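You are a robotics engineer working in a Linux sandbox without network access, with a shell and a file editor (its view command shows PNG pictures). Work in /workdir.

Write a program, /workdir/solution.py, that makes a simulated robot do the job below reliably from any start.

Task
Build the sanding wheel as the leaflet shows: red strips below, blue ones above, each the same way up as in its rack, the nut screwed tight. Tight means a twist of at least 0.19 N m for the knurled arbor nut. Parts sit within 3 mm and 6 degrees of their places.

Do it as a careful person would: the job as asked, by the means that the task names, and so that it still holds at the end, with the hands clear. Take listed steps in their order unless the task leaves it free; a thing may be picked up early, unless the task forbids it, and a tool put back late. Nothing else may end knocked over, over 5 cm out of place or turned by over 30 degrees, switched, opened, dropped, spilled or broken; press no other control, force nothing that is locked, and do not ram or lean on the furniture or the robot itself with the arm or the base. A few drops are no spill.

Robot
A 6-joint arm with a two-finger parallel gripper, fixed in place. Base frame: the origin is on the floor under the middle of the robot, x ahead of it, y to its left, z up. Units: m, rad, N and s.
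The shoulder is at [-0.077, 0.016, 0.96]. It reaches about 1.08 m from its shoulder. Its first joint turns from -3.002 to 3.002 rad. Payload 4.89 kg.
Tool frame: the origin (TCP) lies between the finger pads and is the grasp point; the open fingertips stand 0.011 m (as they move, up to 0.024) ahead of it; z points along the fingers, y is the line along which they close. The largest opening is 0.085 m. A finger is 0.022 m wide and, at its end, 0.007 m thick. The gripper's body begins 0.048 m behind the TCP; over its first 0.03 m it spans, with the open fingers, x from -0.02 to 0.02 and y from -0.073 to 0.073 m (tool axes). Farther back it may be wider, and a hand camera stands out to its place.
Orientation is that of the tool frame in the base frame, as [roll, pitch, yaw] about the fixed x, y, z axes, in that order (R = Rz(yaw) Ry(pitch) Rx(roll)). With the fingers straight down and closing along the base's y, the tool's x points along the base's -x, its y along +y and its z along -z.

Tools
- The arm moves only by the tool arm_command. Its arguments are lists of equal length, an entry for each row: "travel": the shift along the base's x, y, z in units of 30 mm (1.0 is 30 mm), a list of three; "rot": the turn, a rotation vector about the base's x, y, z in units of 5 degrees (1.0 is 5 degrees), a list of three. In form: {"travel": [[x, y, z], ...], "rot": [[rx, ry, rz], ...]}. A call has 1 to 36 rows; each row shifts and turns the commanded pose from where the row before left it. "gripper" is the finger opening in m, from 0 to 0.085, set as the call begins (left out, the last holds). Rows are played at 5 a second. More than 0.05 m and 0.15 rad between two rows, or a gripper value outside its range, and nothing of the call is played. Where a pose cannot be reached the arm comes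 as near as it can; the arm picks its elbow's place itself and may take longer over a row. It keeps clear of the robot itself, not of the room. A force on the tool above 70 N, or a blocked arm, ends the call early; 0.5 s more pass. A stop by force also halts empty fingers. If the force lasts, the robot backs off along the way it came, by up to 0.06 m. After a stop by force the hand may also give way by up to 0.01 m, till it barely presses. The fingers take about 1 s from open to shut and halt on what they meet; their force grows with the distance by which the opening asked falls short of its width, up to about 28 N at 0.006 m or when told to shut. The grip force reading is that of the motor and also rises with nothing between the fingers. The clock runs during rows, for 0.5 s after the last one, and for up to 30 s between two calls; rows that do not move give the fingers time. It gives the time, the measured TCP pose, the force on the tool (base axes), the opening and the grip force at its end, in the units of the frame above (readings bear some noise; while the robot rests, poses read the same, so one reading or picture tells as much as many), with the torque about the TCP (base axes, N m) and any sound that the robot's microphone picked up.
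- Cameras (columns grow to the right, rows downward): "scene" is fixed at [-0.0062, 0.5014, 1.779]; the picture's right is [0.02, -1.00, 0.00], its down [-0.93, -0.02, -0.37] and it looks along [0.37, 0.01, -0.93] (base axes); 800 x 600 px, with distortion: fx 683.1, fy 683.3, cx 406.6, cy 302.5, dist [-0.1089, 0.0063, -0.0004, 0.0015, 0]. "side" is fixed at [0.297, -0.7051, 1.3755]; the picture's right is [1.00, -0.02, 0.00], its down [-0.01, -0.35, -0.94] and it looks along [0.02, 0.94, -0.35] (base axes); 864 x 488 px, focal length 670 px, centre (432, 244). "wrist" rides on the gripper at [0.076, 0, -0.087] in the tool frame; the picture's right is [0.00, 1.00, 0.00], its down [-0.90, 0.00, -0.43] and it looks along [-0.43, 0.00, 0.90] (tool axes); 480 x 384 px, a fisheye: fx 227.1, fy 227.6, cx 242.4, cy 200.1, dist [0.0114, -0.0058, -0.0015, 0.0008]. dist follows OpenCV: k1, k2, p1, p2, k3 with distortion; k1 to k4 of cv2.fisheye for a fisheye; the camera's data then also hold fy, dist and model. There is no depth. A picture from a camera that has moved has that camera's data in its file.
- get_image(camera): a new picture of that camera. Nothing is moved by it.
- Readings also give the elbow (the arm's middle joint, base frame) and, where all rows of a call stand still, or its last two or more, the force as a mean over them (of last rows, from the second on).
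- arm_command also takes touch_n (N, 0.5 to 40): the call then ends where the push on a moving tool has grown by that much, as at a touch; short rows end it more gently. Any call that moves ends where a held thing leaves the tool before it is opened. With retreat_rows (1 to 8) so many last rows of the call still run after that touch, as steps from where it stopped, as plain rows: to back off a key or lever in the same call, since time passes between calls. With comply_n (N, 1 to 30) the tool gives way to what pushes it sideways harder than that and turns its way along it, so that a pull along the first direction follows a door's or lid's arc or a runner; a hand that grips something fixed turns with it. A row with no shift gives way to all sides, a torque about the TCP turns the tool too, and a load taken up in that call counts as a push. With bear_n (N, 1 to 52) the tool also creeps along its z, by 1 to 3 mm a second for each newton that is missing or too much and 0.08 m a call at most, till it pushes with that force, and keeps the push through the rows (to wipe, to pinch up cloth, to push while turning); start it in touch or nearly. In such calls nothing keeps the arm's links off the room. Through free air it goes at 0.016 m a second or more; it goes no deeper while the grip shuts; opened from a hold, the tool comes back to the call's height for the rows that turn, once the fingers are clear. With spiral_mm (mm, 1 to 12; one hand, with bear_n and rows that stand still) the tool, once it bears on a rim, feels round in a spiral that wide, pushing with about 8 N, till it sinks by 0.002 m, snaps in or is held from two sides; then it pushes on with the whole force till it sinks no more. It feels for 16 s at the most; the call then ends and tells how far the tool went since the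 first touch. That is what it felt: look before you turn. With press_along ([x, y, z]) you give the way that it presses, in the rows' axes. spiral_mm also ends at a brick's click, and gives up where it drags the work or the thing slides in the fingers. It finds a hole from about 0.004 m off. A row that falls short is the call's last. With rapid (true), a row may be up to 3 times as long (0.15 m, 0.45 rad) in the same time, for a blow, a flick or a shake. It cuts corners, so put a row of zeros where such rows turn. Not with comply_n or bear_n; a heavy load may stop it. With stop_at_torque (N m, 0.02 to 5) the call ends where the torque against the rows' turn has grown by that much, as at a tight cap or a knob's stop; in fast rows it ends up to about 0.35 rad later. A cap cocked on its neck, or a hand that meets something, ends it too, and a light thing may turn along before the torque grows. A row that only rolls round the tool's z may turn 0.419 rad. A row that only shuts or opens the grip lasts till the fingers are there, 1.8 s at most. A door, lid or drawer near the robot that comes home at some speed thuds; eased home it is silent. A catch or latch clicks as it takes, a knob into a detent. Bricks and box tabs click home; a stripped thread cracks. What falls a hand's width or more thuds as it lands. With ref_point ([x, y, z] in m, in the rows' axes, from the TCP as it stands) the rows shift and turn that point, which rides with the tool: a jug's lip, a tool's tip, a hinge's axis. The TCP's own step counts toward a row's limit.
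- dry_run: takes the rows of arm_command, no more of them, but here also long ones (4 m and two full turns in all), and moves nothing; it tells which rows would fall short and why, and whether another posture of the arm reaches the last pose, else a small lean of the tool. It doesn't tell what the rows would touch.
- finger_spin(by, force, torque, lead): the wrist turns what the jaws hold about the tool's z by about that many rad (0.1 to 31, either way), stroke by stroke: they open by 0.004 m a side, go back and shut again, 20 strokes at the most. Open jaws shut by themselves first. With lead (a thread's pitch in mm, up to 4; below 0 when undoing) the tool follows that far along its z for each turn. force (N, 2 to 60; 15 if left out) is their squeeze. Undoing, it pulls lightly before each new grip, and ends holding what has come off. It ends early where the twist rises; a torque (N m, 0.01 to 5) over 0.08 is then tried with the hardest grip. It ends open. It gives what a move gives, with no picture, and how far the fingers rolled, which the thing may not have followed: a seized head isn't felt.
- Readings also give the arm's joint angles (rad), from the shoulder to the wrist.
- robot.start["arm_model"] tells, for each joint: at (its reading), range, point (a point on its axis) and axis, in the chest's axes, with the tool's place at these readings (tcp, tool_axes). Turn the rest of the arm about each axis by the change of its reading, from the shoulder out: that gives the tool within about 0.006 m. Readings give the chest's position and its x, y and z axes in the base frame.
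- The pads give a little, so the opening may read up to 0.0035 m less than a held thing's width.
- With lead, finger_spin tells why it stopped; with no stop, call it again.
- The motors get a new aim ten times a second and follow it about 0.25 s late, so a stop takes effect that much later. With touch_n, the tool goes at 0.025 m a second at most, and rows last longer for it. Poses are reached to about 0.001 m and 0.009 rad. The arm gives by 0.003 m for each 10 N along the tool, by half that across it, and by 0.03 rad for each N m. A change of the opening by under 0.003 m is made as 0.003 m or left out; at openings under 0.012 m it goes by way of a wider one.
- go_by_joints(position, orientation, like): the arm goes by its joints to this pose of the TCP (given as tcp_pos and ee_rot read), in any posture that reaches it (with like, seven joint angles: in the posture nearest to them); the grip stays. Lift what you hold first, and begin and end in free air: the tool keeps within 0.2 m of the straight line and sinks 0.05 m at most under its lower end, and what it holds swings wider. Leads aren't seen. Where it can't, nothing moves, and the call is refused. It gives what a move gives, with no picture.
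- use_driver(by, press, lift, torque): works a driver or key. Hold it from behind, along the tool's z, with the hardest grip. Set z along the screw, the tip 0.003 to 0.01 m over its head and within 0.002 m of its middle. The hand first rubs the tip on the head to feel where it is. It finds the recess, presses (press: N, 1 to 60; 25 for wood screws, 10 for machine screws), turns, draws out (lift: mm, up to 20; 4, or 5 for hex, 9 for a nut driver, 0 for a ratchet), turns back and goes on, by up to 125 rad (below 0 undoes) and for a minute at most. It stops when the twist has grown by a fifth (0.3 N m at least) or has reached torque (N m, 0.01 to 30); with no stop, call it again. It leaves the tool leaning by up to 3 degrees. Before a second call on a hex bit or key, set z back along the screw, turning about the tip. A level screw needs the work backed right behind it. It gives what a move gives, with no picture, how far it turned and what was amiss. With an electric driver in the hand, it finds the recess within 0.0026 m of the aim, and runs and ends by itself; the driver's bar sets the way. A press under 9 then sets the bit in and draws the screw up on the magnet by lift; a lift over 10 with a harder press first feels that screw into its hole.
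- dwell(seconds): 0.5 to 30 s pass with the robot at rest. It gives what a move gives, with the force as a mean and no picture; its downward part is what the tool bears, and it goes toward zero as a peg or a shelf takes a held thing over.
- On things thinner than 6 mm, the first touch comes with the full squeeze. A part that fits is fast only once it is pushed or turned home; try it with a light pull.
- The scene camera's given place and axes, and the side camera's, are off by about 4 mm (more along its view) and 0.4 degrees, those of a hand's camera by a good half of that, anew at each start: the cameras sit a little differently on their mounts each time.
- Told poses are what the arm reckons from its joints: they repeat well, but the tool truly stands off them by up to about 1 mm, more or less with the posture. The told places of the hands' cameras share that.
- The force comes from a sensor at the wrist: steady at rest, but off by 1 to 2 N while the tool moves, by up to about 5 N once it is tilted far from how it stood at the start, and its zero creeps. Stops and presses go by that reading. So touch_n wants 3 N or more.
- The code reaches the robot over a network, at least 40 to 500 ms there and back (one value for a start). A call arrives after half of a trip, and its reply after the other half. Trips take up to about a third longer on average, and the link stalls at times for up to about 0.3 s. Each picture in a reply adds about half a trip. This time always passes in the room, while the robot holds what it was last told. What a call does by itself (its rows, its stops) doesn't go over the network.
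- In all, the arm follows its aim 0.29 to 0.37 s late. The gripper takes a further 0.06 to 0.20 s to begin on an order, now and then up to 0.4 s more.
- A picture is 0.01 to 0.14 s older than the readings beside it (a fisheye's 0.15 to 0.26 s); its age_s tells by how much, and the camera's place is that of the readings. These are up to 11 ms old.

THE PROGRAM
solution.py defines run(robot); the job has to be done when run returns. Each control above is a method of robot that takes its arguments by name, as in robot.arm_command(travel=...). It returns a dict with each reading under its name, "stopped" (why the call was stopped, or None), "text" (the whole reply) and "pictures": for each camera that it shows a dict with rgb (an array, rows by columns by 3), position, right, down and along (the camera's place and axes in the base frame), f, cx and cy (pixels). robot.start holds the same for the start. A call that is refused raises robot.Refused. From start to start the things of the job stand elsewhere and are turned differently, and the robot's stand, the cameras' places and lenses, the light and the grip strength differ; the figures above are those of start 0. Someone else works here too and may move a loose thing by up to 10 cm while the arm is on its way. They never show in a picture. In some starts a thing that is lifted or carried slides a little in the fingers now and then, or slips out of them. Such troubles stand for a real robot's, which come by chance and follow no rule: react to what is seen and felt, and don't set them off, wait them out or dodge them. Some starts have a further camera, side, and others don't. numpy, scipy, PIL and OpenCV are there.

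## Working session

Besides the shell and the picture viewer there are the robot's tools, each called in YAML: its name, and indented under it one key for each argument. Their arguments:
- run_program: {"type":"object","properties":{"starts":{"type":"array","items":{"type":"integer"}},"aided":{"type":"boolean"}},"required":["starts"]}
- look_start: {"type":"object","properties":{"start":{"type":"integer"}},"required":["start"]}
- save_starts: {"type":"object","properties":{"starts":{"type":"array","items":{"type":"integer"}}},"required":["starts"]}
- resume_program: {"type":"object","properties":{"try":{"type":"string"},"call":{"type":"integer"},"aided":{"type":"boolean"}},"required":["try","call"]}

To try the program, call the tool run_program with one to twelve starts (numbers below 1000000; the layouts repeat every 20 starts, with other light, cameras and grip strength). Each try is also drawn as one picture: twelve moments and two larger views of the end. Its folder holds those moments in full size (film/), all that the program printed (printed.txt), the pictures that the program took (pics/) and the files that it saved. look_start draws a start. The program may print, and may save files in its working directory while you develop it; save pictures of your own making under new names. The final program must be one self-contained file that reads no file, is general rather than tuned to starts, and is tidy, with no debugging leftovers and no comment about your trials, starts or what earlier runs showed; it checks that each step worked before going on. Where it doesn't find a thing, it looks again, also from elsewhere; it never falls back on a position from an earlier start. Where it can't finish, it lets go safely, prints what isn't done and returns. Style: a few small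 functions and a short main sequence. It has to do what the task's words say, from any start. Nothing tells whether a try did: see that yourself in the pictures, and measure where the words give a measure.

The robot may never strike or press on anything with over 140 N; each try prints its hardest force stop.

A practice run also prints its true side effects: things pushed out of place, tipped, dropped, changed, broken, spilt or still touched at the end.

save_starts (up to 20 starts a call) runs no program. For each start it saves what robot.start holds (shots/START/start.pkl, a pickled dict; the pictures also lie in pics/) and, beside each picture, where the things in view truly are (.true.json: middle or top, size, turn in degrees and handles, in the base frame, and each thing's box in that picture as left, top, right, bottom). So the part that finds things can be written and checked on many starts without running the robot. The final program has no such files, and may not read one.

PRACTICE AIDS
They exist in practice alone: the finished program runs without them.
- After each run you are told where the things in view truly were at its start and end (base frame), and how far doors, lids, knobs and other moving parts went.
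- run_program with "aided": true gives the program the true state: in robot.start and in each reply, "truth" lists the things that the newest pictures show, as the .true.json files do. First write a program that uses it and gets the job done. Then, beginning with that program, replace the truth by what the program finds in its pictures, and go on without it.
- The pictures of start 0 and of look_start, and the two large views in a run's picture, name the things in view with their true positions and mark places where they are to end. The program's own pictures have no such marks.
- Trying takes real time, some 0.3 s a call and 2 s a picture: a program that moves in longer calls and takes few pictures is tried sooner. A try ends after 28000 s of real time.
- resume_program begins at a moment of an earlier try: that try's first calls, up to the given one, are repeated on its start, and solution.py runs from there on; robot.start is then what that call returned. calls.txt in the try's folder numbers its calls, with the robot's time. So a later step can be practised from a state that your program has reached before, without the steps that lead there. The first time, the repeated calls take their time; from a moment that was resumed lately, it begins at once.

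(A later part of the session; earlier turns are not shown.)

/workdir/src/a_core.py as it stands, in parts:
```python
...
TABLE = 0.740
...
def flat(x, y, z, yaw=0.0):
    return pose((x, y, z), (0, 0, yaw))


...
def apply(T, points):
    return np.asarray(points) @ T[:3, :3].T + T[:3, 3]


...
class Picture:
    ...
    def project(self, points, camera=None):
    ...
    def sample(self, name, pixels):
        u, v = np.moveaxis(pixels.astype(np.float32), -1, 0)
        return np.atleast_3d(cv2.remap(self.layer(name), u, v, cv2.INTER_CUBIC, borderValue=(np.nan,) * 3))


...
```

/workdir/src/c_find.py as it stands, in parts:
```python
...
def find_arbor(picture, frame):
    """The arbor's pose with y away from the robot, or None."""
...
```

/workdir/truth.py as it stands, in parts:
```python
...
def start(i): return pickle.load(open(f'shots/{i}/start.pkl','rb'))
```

```bash
cd /workdir && ls && wc -l src/* *.py && cat src/a_core.py
```

```text
dev.py
devlib.py
exp.py
fitdev.py
geo.py
pics
runs
shots
solution.py
src
start0
t1.py
t2.py
t3.py
t4.py
t5.py
truth.py
v
  282 src/a_core.py
   61 src/b_arm.py
  103 src/c_find.py
   11 dev.py
   34 devlib.py
   46 exp.py
  107 fitdev.py
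   52 geo.py
  398 solution.py
   11 t1.py
   17 t2.py
   12 t3.py
   25 t4.py
   19 t5.py
    8 truth.py
 1186 total
"""Builds the sanding wheel: disc, hub, six red strips, disc, hub, six blue strips, disc, nut.

Poses are 4 x 4 matrices in the base frame. A part's frame lies in its top face, z up.
"""
import itertools

import cv2
import numpy as np
from scipy import ndimage
from scipy.spatial.transform import Rotation

MM, DEG = 1e-3, np.pi / 180

# Sizes of the kit.
TABLE = 0.740
COLLAR, HEX_TOP, STUD_TOP = 0.8103, 0.902, 0.927
RADIUS = {"disc": 28 * MM, "hub": 28 * MM, "nut": 17.5 * MM}
HEIGHT = {"disc": 8 * MM, "hub": 36 * MM, "nut": 18.5 * MM}
POCKET = (17.55 * MM, 22.3 * MM)
STRIP_LENGTH = {"red": 50 * MM, "blue": 36 * MM}
STRIP_HEIGHT, STRIP_WIDTH, HEAD = 35 * MM, 8 * MM, 4 * MM
RACK_TOP, RACK_PITCH = 0.781, 38 * MM
LEAFLET_WIDTH, LEAFLET_LENGTH, LEAFLET_SLOPE = 0.42, 0.30, 60 * DEG


class Trouble(Exception):
    """A step did not work."""


# ---------------------------------------------------------------- geometry

def pose(position=(0, 0, 0), turn=(0, 0, 0)):
    T = np.eye(4)
    T[:3, :3] = Rotation.from_rotvec(turn).as_matrix()
    T[:3, 3] = position
    return T


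def flat(x, y, z, yaw=0.0):
    return pose((x, y, z), (0, 0, yaw))


def downward(position, heading, tilt=0.0):
    """Tool pose with the camera's side toward heading; tilt leans the hand away from there."""
    return flat(*position, heading) @ pose(turn=(np.pi, 0, 0)) @ pose(turn=(0, tilt, 0))


def inv(T):
    return np.linalg.inv(T)


def apply(T, points):
    return np.asarray(points) @ T[:3, :3].T + T[:3, 3]


def yaw_of(T):
    return np.arctan2(T[1, 0], T[0, 0])


def turn_between(A, B):
    return Rotation.from_matrix(B[:3, :3] @ A[:3, :3].T).as_rotvec()


def wrap(angle, period=2 * np.pi):
    return (angle + period / 2) % period - period / 2


def unit(angle):
    return np.array([np.cos(angle), np.sin(angle), 0.0])


def apart(A, B):
    return np.hypot(*(A[:2, 3] - B[:2, 3]))


# ---------------------------------------------------------------- pictures

def camera_pose(data):
    u, _, vt = np.linalg.svd(np.column_stack([data["right"], data["down"], data["along"]]))
    T = pose(data["position"])
    T[:3, :3] = u @ vt
    return T


class Picture:
    def __init__(self, data, correction=np.eye(4)):
        self.data = data
        self.rgb = data["rgb"].astype(np.float32)
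        self.camera = camera_pose(data) @ correction
        self.layers = {}

    def project(self, points, camera=None):
        x, y, z = np.moveaxis(apply(inv(self.camera if camera is None else camera), points), -1, 0)
        data, k = self.data, self.data.get("dist", np.zeros(5))
        if data.get("model") == "fisheye":
            r = np.hypot(x, y) + 1e-12
            t = np.arctan2(r, z)
            s = t * np.polyval([k[3], k[2], k[1], k[0], 1], t * t) / r
            a, b, seen = x * s, y * s, t < 60 * DEG
        else:
            x, y = x / np.maximum(z, MM), y / np.maximum(z, MM)
            r2 = x * x + y * y
            s = np.polyval([k[4], k[1], k[0], 1], r2)
            a = x * s + 2 * k[2] * x * y + k[3] * (r2 + 2 * x * x)
            b = y * s + k[2] * (r2 + 2 * y * y) + 2 * k[3] * x * y
            seen = r2 < 1.2
        pixels = np.stack([data["f"] * a + data["cx"], data.get("fy", data["f"]) * b + data["cy"]], -1)
        return np.where(seen[..., None], pixels, -1000.0)

    def layer(self, name):
        """The picture as a map of one quality, with channels last."""
        if name not in self.layers:
            r, g, b = np.moveaxis(self.rgb, -1, 0)
            value = {"rgb": lambda: self.rgb,
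                     "log": lambda: 60 * np.log(self.rgb.mean(2) + 12),
                     "yellow": lambda: 250 * (g - b) / (g + b + 30),
                     "red": lambda: 250 * (r - g) / (r + g + 30),
                     "blue": lambda: 200 * (b - r) / (b + r + 30)}[name]()
            self.layers[name] = np.ascontiguousarray(np.atleast_3d(value), np.float32)
        return self.layers[name]

    def sample(self, name, pixels):
        u, v = np.moveaxis(pixels.astype(np.float32), -1, 0)
        return np.atleast_3d(cv2.remap(self.layer(name), u, v, cv2.INTER_CUBIC, borderValue=(np.nan,) * 3))


# ---------------------------------------------------------------- outlines of the parts
# An outline is a list of (layer, edges); each row of edges is a point and the edge's direction.

def line(a, b, count):
    a, b = np.array(a, float) * MM, np.array(b, float) * MM
    t = 0.1 + 0.8 * (np.arange(count)[:, None] + 0.5) / count
    return np.hstack([a + t * (b - a), np.tile((b - a) / np.linalg.norm(b - a), (count, 1))])


def arc(radius, z, count, first=0.0, last=2 * np.pi):
    t = first + (np.arange(count) + 0.5) / count * (last - first)
    c, s = np.cos(t), np.sin(t)
    return np.column_stack([radius * MM * c, radius * MM * s, 0 * t + z * MM, -s, c, 0 * t])


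def moved(T, edges):
    return np.hstack([apply(T, edges[:, :3]), edges[:, 3:] @ T[:3, :3].T])


def around(edges, count):
    return np.vstack([moved(flat(0, 0, 0, 2 * np.pi * k / count), edges) for k in range(count)])


def unhidden(edges, eye, radius, low, high):
    """The edges that an upright cylinder on the z axis (sizes in mm) does not hide from the eye."""
    rays = eye - edges[:, :3]
    z = np.linspace(low, high, 40)[:, None] * MM
    t = (z - edges[:, 2]) / rays[:, 2]
    inside = np.hypot(edges[:, 0] + t * rays[:, 0], edges[:, 1] + t * rays[:, 1]) < radius * MM
    return edges[~(inside & (t > 0)).any(0)]


def facing(edges, eye):
    """How far the eye stands outside the upright wall under each edge (anticlockwise edges)."""
    return ((eye - edges[:, :3])[:, :2] * edges[:, [4, 3]] * [1, -1]).sum(1)


def arbor_outline(eye):
    """The arbor's frame lies on the table, x along the lugs of its block."""
    collar, top = (COLLAR - TABLE) / MM, (HEX_TOP - TABLE) / MM
    block, rim = around(line((31.8, -31.8, 42), (31.8, 31.8, 42), 14), 4), arc(22.8, collar, 48)
    lugs = around(np.vstack([line((53.7, -11.8, 7), (53.7, 11.8, 7), 6), line((53.7, 11.8, 7), (32, 11.8, 7), 6),
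                             line((32, -11.8, 7), (53.7, -11.8, 7), 6)]), 2)
    low = np.vstack([block[facing(block, eye) < 5 * MM], unhidden(lugs, eye, 35, 8, 42)])
    low = np.vstack([unhidden(low, eye, 24.5, 43, collar), rim[facing(rim, eye) < 8 * MM]])
    low = unhidden(unhidden(low, eye, 11, collar, top), eye, 7.5, top, 187)
    if np.hypot(*eye[:2]) < 30 * MM:
        return [("rgb", low)]
    foot = around(line((8, -4.6, collar), (8, 4.6, collar), 4), 6)
    front = facing(foot, eye)[::4] > 0
    corners = around(line((8, 4.6, collar), (8, 4.6, top), 16), 6)[np.repeat(front != np.roll(front, -1), 16)]
    tip = arc(4, (STUD_TOP - TABLE) / MM, 16)
    return [("rgb", np.vstack([low, foot[facing(foot, eye) > 10 * MM], corners, tip]))]


def disc_outline(eye):
    top, bottom = arc(27.9, 0, 60), arc(27.9, -8, 60)
    return [("rgb", np.vstack([top[facing(top, eye) < 10 * MM], bottom[facing(top, eye) > 50 * MM], arc(9.5, 0, 30)]))]


def nut_outline(eye):
    top = arc(17.4, 0, 48)
    return [("log", np.vstack([top[facing(top, eye) < 10 * MM], arc(5.15, 0, 20)]))]


def pocket_edges():
    a, b = POCKET[0] / MM, POCKET[1] / MM
    return np.vstack([line((a, -5.3, 0), (a, -2.5, 0), 2), line((a, 2.5, 0), (a, 5.3, 0), 2),
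                      line((a, 5.3, 0), (b, 5.3, 0), 3), line((b, -5.3, 0), (a, -5.3, 0), 3),
                      line((b, 5.3, 0), (b, 2.6, 0), 2), line((b, -2.6, 0), (b, -5.3, 0), 2),
                      line((b, 2.6, 0), (27.8, 2.6, 0), 3), line((27.8, -2.6, 0), (b, -2.6, 0), 3)])


def hub_outline(eye):
    """The hub's x axis runs through a slot and a flat of its bore."""
    rim = around(arc(27.85, 0, 10, 0.16, np.pi / 3 - 0.16), 6)
    bore = around(line((9.1, -4.5, 0), (9.1, 4.5, 0), 4), 6)
    return [("log", np.vstack([rim[facing(rim, eye) < 5 * MM], around(pocket_edges(), 6), bore]))]


def strip_outline(colour):
    """A strip's frame lies on top of the end of its head, x toward the flap."""
    def outline(eye):
        body = [line((0, -4, -35), (0, 4, -35), 8), line((18.3, -3, 0), (18.3, 3, 0), 6)]
        shade = [line((0, -4, 0), (0, 4, 0), 6)]
        for y in (-4, 4):
            body += [line((0, y, -35), (0, y, 0), 10), line((0, y, 0), (4, y, 0), 2), line((11, y, 0), (18, y, 0), 4)]
            shade += [line((x, y, 0), (x, y * 0.4, 0), 3) for x in (4.1, 11.1)]
        return [(colour, np.vstack(body)), ("log", np.vstack(shade))]
    return outline


OUTLINE = {"disc": disc_outline, "hub": hub_outline, "nut": nut_outline}


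# ---------------------------------------------------------------- fitting outlines to pictures

def find_edges(picture, layer, edges, reach):
    """For each edge: the nearest strong step across it in the picture, its normal and a weight."""
    pixels = picture.project(edges[:, :3])
    along = picture.project(edges[:, :3] + edges[:, 3:] * 0.1 * MM) - pixels
    along /= np.linalg.norm(along, axis=1, keepdims=True) + 1e-9
    normal = along[:, ::-1] * [-1, 1]
    s = np.arange(-reach - 1, reach + 1.01, 0.25)
    across = pixels[:, None] + s[:, None] * normal[:, None]
    profile = sum(picture.sample(layer, across + k * along[:, None]) for k in (-0.7, 0, 0.7)) / 3
    step, s = np.nan_to_num(np.linalg.norm(profile[:, 4:] - profile[:, :-4], axis=2)), s[2:-2]
    before, here, after = step[:, :-4], step[:, 2:-2], step[:, 4:]
    peak = (here >= step[:, 1:-3]) & (here >= step[:, 3:-1]) & (here > before) & (here > after)
    best = np.argmax(peak * here * np.exp(-0.5 * (s[2:-2] / reach) ** 2), axis=1)
    a, b, c, peak = (v[np.arange(len(best)), best] for v in (before, here, after, peak))
    shift = s[best + 2] + 0.25 * np.clip((a - c) / np.minimum(a - 2 * b + c, -1e-6), -2, 2)
    return pixels + shift[:, None] * normal, normal, peak * np.clip((b - 2) / 16, 0, 1)


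def fit(pictures, outline, T, spread, reaches=(5, 3, 2, 1.5), camera_spread=(0,) * 6):
    """Moves the pose T till the outline lies on the pictures' edges.

    spread: how far T may be off, along (mm) and about (degrees) its axes; camera_spread likewise
    for the camera. Returns the pose, the share of the outline that was seen, and the camera's shift.
    """
    scale = np.r_[spread, camera_spread] * np.tile([MM] * 3 + [DEG] * 3, 2)
    free, x = np.flatnonzero(scale), np.zeros(12)
    cameras = [picture.camera for picture in pictures]

    def poses(x):
        v = x * scale
        return T @ pose(v[:3], v[3:6]), pose(v[6:9], v[9:])

    def misses(x):
        part, shift = poses(x)
        return np.concatenate([((p.project(apply(part, e[:, :3]), c @ shift) - found) * normal).sum(1)
                               for p, c, e, found, normal, _ in marks])

    for reach in reaches:
        (part, shift), marks = poses(x), []
        for picture, camera in zip(pictures, cameras):
            picture.camera = camera @ shift
            for layer, edges in outline(apply(inv(part), picture.camera[:3, 3])):
                if len(edges):
                    marks.append((picture, camera, edges) + find_edges(picture, layer, moved(part, edges), reach))
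        strength = np.concatenate([mark[-1] for mark in marks])
        slope = np.column_stack([(misses(x + 1e-3 * np.eye(12)[i]) - misses(x)) / 1e-3 for i in free])
        slope[np.abs(slope).max(1) > 1e4] = 0
        miss = misses(x)
        for _ in range(8):
            weight = strength / (1 + (miss / (reach / 4)) ** 2) / 0.6 ** 2
            change = -np.linalg.solve(slope.T * weight @ slope + np.eye(len(free)), slope.T * weight @ miss + x[free])
            x[free] += change
            miss = miss + slope @ change
    part, shift = poses(x)
    return part, float(np.mean((strength > 0.2) & (np.abs(miss) < 0.7))), shift


def best_of(pictures, outline, guesses, spread, reaches=(4, 2.5, 1.5)):
    return max((fit(pictures, outline, T, spread, reaches)[:2] for T in guesses), key=lambda result: result[1])
```

```bash
cd /workdir && cat src/b_arm.py src/c_find.py dev.py exp.py t5.py truth.py
```

```text
# ---------------------------------------------------------------- the arm

def fingertip(width):
    """How far the fingertips stand ahead of the TCP at this opening."""
    return 0.011 + 0.935 * (np.sqrt(0.0571 ** 2 - (width / 2 - 0.0049) ** 2) - 0.043)


class Arm:
    """The arm takes its aim in steps of 1 mm and half a degree."""

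    def __init__(self, robot):
        self.robot, self.reply = robot, robot.start
        tool = pose(self.reply["tcp_pos"])
        tool[:3, :3] = Rotation.from_matrix(np.transpose(self.reply["arm_model"]["tool_axes"])).as_matrix()
        self.mount = inv(tool) @ camera_pose(self.reply["pictures"]["wrist"])
        self.correction = np.eye(4)

    @property
    def tool(self):
        T = pose(self.reply["tcp_pos"])
        T[:3, :3] = Rotation.from_euler("xyz", self.reply["ee_rot"]).as_matrix()
        return T

    @property
    def width(self):
        return self.reply["width"]

    @property
    def force(self):
        return np.array(self.reply.get("mean force", self.reply["ft_force"]))

    def look(self, camera="wrist"):
        data = self.robot.get_image(camera=camera)["pictures"][camera]
        picture = Picture(data, self.correction if camera == "wrist" else np.eye(4))
        picture.tool = camera_pose(data) @ inv(self.mount) if camera == "wrist" else self.tool
        return picture

    def play(self, rows, rest=2, **options):
        """Plays rows of (shift, turn); tells whether they ran to their end."""
        rows = np.vstack([np.reshape(rows, (-1, 6)), np.zeros((rest, 6))])
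        for first in range(0, len(rows), 36):
            part = rows[first:first + 36]
            self.reply = self.robot.arm_command(travel=(part[:, :3] / 0.03).tolist(),
                                                rot=(part[:, 3:] / (5 * DEG)).tolist(), **options)
            if self.reply["stopped"] or "out of reach" in self.reply["text"]:
                return False
        return True

    def shift(self, offset, turn=(0, 0, 0), step=0.03, **options):
        count = int(max(1, np.ceil(np.linalg.norm(offset) / step), np.ceil(np.linalg.norm(turn) / 0.14)))
        return self.play([np.r_[offset, turn] / count] * count, **options)

    def go(self, target, **options):
        offset, turn = target[:3, 3] - self.tool[:3, 3], turn_between(self.tool, target)
        return self.shift(np.round(offset / MM) * MM, np.round(turn / (DEG / 2)) * DEG / 2, **options)

    def grip(self, width):
        self.play([], rest=3, gripper=width)
        return self.width


# ---------------------------------------------------------------- finding things on the table

class TopView:
    """A picture laid onto level planes, on a grid round the origin of a frame."""

    def __init__(self, picture, frame, half_x, half_y, step=2 * MM):
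        self.picture, self.frame, self.step = picture, frame, step
        x, y = np.meshgrid(np.arange(-half_x, half_x, step), np.arange(-half_y, half_y, step))
        self.points = apply(frame, np.stack([x, y, 0 * x], -1))

    def at(self, layer, z):
        self.points[..., 2] = z
        return self.picture.sample(layer, self.picture.project(self.points))[..., 0]

    def correlate(self, view, samples, yaw=0.0):
        """Sums the view under samples (x, y, weight), laid at each cell in turn."""
        cells = np.round(apply(flat(0, 0, 0, yaw), samples * [1, 1, 0])[:, :2] / self.step).astype(int)
        size = np.abs(cells).max()
        kernel = np.zeros((2 * size + 1,) * 2, np.float32)
        np.add.at(kernel, (cells[:, 1] + size, cells[:, 0] + size), samples[:, 2])
        return cv2.filter2D(view, -1, kernel, borderType=cv2.BORDER_REPLICATE)

    def peaks(self, score, z, count, gap=0.02):
        """The best places as (score, pose)."""
        tops = np.argwhere(score == ndimage.maximum_filter(score, int(2 * gap / self.step) | 1))
        tops = sorted(map(tuple, tops), key=lambda cell: -score[cell])[:count]
        return [(float(score[cell]), flat(*self.points[cell][:2], z, yaw_of(self.frame))) for cell in tops]

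    def match(self, layer, parts, yaws, count=1):
        """Looks for a pattern of (height, samples) parts; its pose is given at the first height."""
        views = [self.at(layer, z) for z, _ in parts]
        views = [np.where(np.isnan(view), np.nanmedian(view), view) for view in views]
        scores = np.array([sum(self.correlate(view, samples, yaw) for view, (_, samples) in zip(views, parts))
                           for yaw in yaws])
        found = []
        for score, T in self.peaks(scores.max(0), parts[0][0], count):
            cell = np.unravel_index(np.argmin(np.linalg.norm(self.points[..., :2] - T[:2, 3], axis=2)), scores.shape[1:])
            found.append((score, T @ flat(0, 0, 0, yaws[np.argmax(scores[:, cell[0], cell[1]])])))
        return found

    def roundness(self, z, radii):
        """How well the edges at this height follow circles round each cell, up to 1."""
        gy, gx = np.nan_to_num(np.gradient(cv2.GaussianBlur(self.at("log", z), (0, 0), 0.6)))
        norm = gx * gx + gy * gy + 1.5 ** 2
        score = 0
        for radius in radii:
            t = np.linspace(0, 2 * np.pi, 96, endpoint=False)
            for field, weight in ((gx * gx - gy * gy, np.cos(2 * t)), (2 * gx * gy, np.sin(2 * t))):
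                ring = np.column_stack([radius * np.cos(t), radius * np.sin(t), weight / len(t) / len(radii)])
                score = score + self.correlate((field / norm).astype(np.float32), ring)
        return score


def patch(x0, x1, y0, y1, weight):
    """Samples over a rectangle (mm) whose weights add up to weight."""
    x, y = np.meshgrid(np.linspace(x0, x1, int(x1 - x0) // 2 + 1), np.linspace(y0, y1, int(y1 - y0) // 2 + 1))
    return np.column_stack([x.ravel() * MM, y.ravel() * MM, np.full(x.size, weight / x.size)])


def find_arbor(picture, frame):
    """The arbor's pose with y away from the robot, or None."""
    top = patch(-30, 30, -30, 30, 1)
    top = top[np.hypot(top[:, 0], top[:, 1]) > 27 * MM]
    top[:, 2] = 0.7 / len(top)
    lugs = [patch(40, 52, -10, 10, 0.15), patch(-52, -40, -10, 10, 0.15)]
    gaps = [patch(x, x + 10, y, y + 12, -0.125) for x in (-52, 42) for y in (-30, 18)]
    pattern = [(TABLE + 0.042, top), (TABLE + 0.007, np.vstack(lugs + gaps)), (COLLAR, patch(-14, 14, -14, 14, -0.5))]
    guesses = TopView(picture, frame, 0.4, 0.3).match("yellow", pattern, np.arange(-90, 90, 10) * DEG, count=3)
    guesses = [flat(*T[:2, 3], TABLE, yaw_of(T)) for _, T in guesses]
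    arbor, seen = best_of([picture], arbor_outline, guesses, (4, 4, 0, 0, 0, 6))
    return (arbor, seen) if seen > 0.5 else None


def find_rack(picture, arbor, colour):
    """The middle of the six strips, x from their heads to their flaps, or None."""
    offsets = (np.arange(6) - 2.5) * RACK_PITCH / MM
    comb = np.vstack([patch(-10, 10, y - 4, y + 4, 1 / 6) for y in offsets]
                     + [patch(-10, 10, y + 15, y + 23, -1 / 5) for y in offsets[:5]])
    view = TopView(picture, arbor, 0.45, 0.25)
    (score, rack), = view.match(colour, [(RACK_TOP - 0.01, comb)], np.arange(45, 136, 3) * DEG)
    return (rack, score) if score > 15 else None


def leaflet_outline(eye):
    """The leaflet's frame lies in the middle of its foot, y toward its back."""
    x, (y, z) = LEAFLET_WIDTH / 2 / MM, unit(LEAFLET_SLOPE)[:2] * LEAFLET_LENGTH / MM
    return [("log", np.vstack([line((-x, 0, 2), (x, 0, 2), 40), line((-x, 0, 2), (-x, y, z), 30),
                               line((x, 0, 2), (x, y, z), 30)]))]


def find_leaflet(picture, arbor):
    x = LEAFLET_WIDTH / 2 / MM
    pattern = [(TABLE, np.vstack([patch(-x, x, 2, 10, 1), patch(-x, x, -10, -2, -1)]))]
    for rise in (10, 40, 70, 100):
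        y = rise / np.tan(LEAFLET_SLOPE)
        sides = [patch(s * (x + d) - 4, s * (x + d) + 4, y - 4, y + 4, -np.sign(d) / 8) for s in (-1, 1) for d in (-6, 6)]
        pattern.append((TABLE + rise * MM, np.vstack(sides)))
    view = TopView(picture, arbor @ flat(0, 0.1, 0), 0.45, 0.25, step=3 * MM)
    (score, leaflet), = view.match("log", pattern, np.arange(-24, 25, 2) * DEG)
    leaflet, seen, _ = fit([picture], leaflet_outline, leaflet, (8, 8, 0, 0, 0, 2), (4, 3, 2))
    return (leaflet, score, seen) if score > 10 else None


# ---- dev
import pickle, time
LOG=[]
def show(arm,tag=''):
    r=arm.reply; print(tag,'t',r['t'],r['tcp_pos'],r['ee_rot'],'F',np.round(arm.force,1),'M',r['moment'],'w',r['width'],r['finger_force'],r['stopped'] or '',{k:v for k,v in r.items() if k not in KNOWN})
KNOWN={'stopped', 'text', 't', 'tcp_pos', 'ee_rot', 'ft_force', 'mean force', 'moment', 'width', 'finger_force', 'joint angles', 'elbow', "joints allow a turn about the tool's z of", 'chest position', 'chest axes', 'truth', 'pictures'}
def pp(T): return str(np.round(T[:3,3]/MM,2))+str(np.round(Rotation.from_matrix(T[:3,:3]).as_euler('xyz',degrees=True),2))
def snap(arm,tag,cam='wrist'):
    p=arm.look(cam); LOG.append((tag,p.data,p.camera,p.tool)); pickle.dump(LOG,open('log.pkl','wb')); return p
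def run(robot):
    arm=Arm(robot); h0=225*DEG
    A=flat(.4448,.5013,TABLE,-45*DEG); ax=A[:2,3]
    arm.go(downward([.35,.45,1.05],h0)); arm.go(downward([*ax,1.0],h0))
    V=[]
    for h,z in ((105,0.945),(165,.945),(225,.945),(285,.945),(345,.945),(300,1.02)):
        arm.go(downward([*ax,z],h*DEG)); V.append(snap(arm,f'arb{h}'))
    A,q,c=fit(V,arbor_outline,A,(5,5,0,0,0,3),(8,5,3,2,1.5,1.5),(2,2,3,.3,.3,.3)); arm.correction=c
    print('arbor',pp(A),q,pp(c)); ax=A[:2,3]
    def up(z=1.0): arm.shift([0,0,z-arm.tool[2,3]])
    def ring(kind,xy,h,tilt,seat,hp,twist=False):
        top=TABLE+HEIGHT[kind]
        arm.go(downward([*xy,1.0],h)); arm.go(downward([*(np.array(xy)-0.05*unit(h)[:2]),top+0.05],h),gripper=0.072)
        p=snap(arm,kind+'_look')
        P,q=best_of([p],OUTLINE[kind],[flat(*xy,top,a*DEG) for a in (range(0,60,10) if kind=='hub' else [0])],(5,5,0,0,0,8*(kind=='hub')))
        print(kind,pp(P),q)
        w=2*RADIUS[kind]; low=TABLE+0.0012 if kind=='disc' else top-0.016
        corner=np.array([-0.011*(tilt>0),0,fingertip(w)])
        G=downward([0,0,0],h,tilt); G[:3,3]=np.r_[P[:2,3],low]-(0.003 if kind=='disc' else .006)*(tilt>0)*unit(h)-G[:3,:3]@corner
        arm.go(pose([0,0,0.04])@G); arm.go(G,step=0.01,touch_n=8); show(arm,'at')
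        arm.grip(0); show(arm,'grip'); p=snap(arm,kind+'_grip'); I=inv(arm.tool)@P
        arm.shift([0,0,0.04]); show(arm,'lift'); p=snap(arm,kind+'_lift')
        Q,q,_=fit([p],OUTLINE[kind],p.tool@I,(3,3,2,0,0,8*(kind=='hub'))); print('in hand',pp(I),pp(inv(p.tool)@Q),q); I=inv(p.tool)@Q
        up(1.02)
        yaw=yaw_of(Q)+hp-h
        if kind=='hub': yaw-=wrap(yaw-yaw_of(A),np.pi/3)
        W=flat(*ax,STUD_TOP+HEIGHT[kind]+0.005,yaw)@inv(I)
        arm.go(pose([0,0,1.02-W[2,3]])@W); arm.go(W); p=snap(arm,kind+'_over'); snap(arm,kind+'_over_s','side')
        Q,q,_=fit([p],OUTLINE[kind],p.tool@I,(3,3,2,0,0,8*(kind=='hub'))); print('over',pp(inv(A)@Q),q)
        show(arm,'over')
        for z in (0.905,0.89,0.86,seat-0.003):
            if z<seat-0.004: continue
            dz=z+HEIGHT[kind]-(arm.tool@I)[2,3]
            ok=arm.shift([0,0,round(dz,3)],step=0.005,touch_n=12); show(arm,f'down {(arm.tool@I)[2,3]-HEIGHT[kind]:.4f}')
            if not ok: break
        snap(arm,kind+'_in'); snap(arm,kind+'_in_s','side')
        if twist:
            arm.shift([0,0,0.003]); c=np.r_[ax,arm.tool[2,3]]-arm.tool[:3,3]
            for s in [2]*6+[-12]+[-2]*6+[12]:
                arm.shift([0,0,0],[0,0,s*DEG],ref_point=(np.r_[ax,arm.tool[2,3]]-arm.tool[:3,3]).tolist()); show(arm,f'tw{s}')
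                if abs(s)==2 and abs(arm.reply['moment'][2])>0.6: print('stop')
            snap(arm,'twisted')
        arm.grip(0.07); show(arm,'open'); snap(arm,kind+'_rel'); up(1.02)
    ring('disc',(.318,.532),300*DEG,35*DEG,COLLAR,315*DEG)
    ring('hub',(.112,.631),135*DEG,35*DEG,COLLAR+0.008,135*DEG,True)
    arm.go(downward([*(ax+0.1*unit(315*DEG)[:2]),1.02],135*DEG)); arm.go(downward([*(ax+0.1*unit(315*DEG)[:2]),0.9],135*DEG)); snap(arm,'hub_on'); up(1.02)
exec(open('src/a_core.py').read()+open('src/c_find.py').read())
from truth import *
import time,pickle
out={}
for i in range(20):
    d=start(i); p=Picture(d['pictures']['scene']); t0=time.time()
    c=p.camera[:3,3]+p.camera[:3,2]*(TABLE-p.camera[2,3])/p.camera[2,2]
    F=flat(*c,np.arctan2(c[1],c[0])-np.pi/2)
    r=find_arbor(p,F)
    if r is None: print(i,'none'); continue
    A,q=r; s=f'{i} c{np.round(apply(inv(A),c)[:2]*1e3)} A{np.round(A[:2,3]*1e3)} {yaw_of(A)/DEG:.1f} q{q:.2f}'
    out[i]=[A]
    for col in('red','blue'):
        r=find_rack(p,A,col); R=inv(A)@r[0]; s+=f' {col}{np.round(R[:2,3]*1e3)} {yaw_of(R)/DEG:.0f} s{r[1]:.0f}'
    r=find_leaflet(p,A); R=inv(A)@r[0]; s+=f' leaf{np.round(R[:2,3]*1e3)} {yaw_of(R)/DEG:.0f} s{r[1]:.0f} {r[2]:.2f}'
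    T=truth(i)
    for n in('long','short'):
        P=np.array([apply(inv(A),t['centre'])[:2] for t in T if t['name'].startswith(n)]); s+=f' {n}{np.round(P[np.argmin(np.hypot(*P.T))]*1e3)}'
    print(s,f'{time.time()-t0:.1f}s')
import json,pickle,numpy as np
def truth(i):
    T={}
    for c in ['scene','wrist','side']:
        for t in json.load(open(f'shots/{i}/pics/000_{c}.true.json'))['things']:
            T[(t['name'],tuple(t['centre']))]=t
    return list(T.values())
def start(i): return pickle.load(open(f'shots/{i}/start.pkl','rb'))
```

View /workdir/start0/pics/000_scene.png

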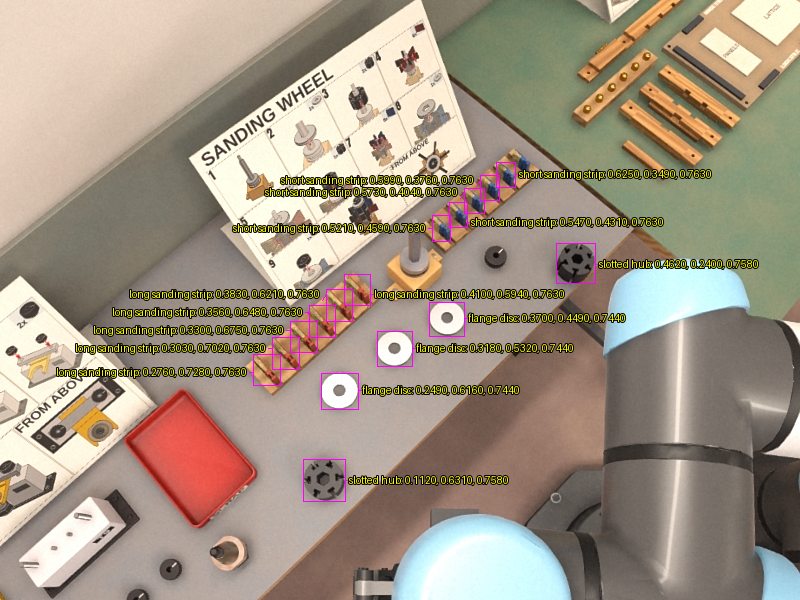

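```bash
cd /workdir && cat > m1.py <<'EOF'
exec(open('src/a_core.py').read()+open('src/c_find.py').read())
from truth import *
import pickle
AR={}
tiles=[]
for i in range(20):
    d=start(i); p=Picture(d['pictures']['scene'])
    c=p.camera[:3,3]+p.camera[:3,2]*(TABLE-p.camera[2,3])/p.camera[2,2]
    F=flat(*c,np.arctan2(c[1],c[0])-np.pi/2)
    A,q=find_arbor(p,F); AR[i]=A
    x,y=np.meshgrid(np.arange(-.42,.42,.0017),np.arange(.2,-.28,-.0017))
    P=apply(A,np.stack([x,y,0*x+0.02],-1))
    im=np.nan_to_num(p.sample('rgb',p.project(P))).clip(0,255).astype(np.uint8).copy()
    cv2.putText(im,str(i),(5,20),0,0.7,(0,255,0),2)
    tiles.append(im)
pickle.dump(AR,open('arbors.pkl','wb'))
for k in range(2):
    t=tiles[k*10:k*10+10]+[0*tiles[0]]*2
    cv2.imwrite(f'v/lay{k}.png',np.vstack([np.hstack(t[r*3:r*3+3]) for r in range(4)])[...,::-1])
EOF
python3 m1.py
```

```text
(no output)
```

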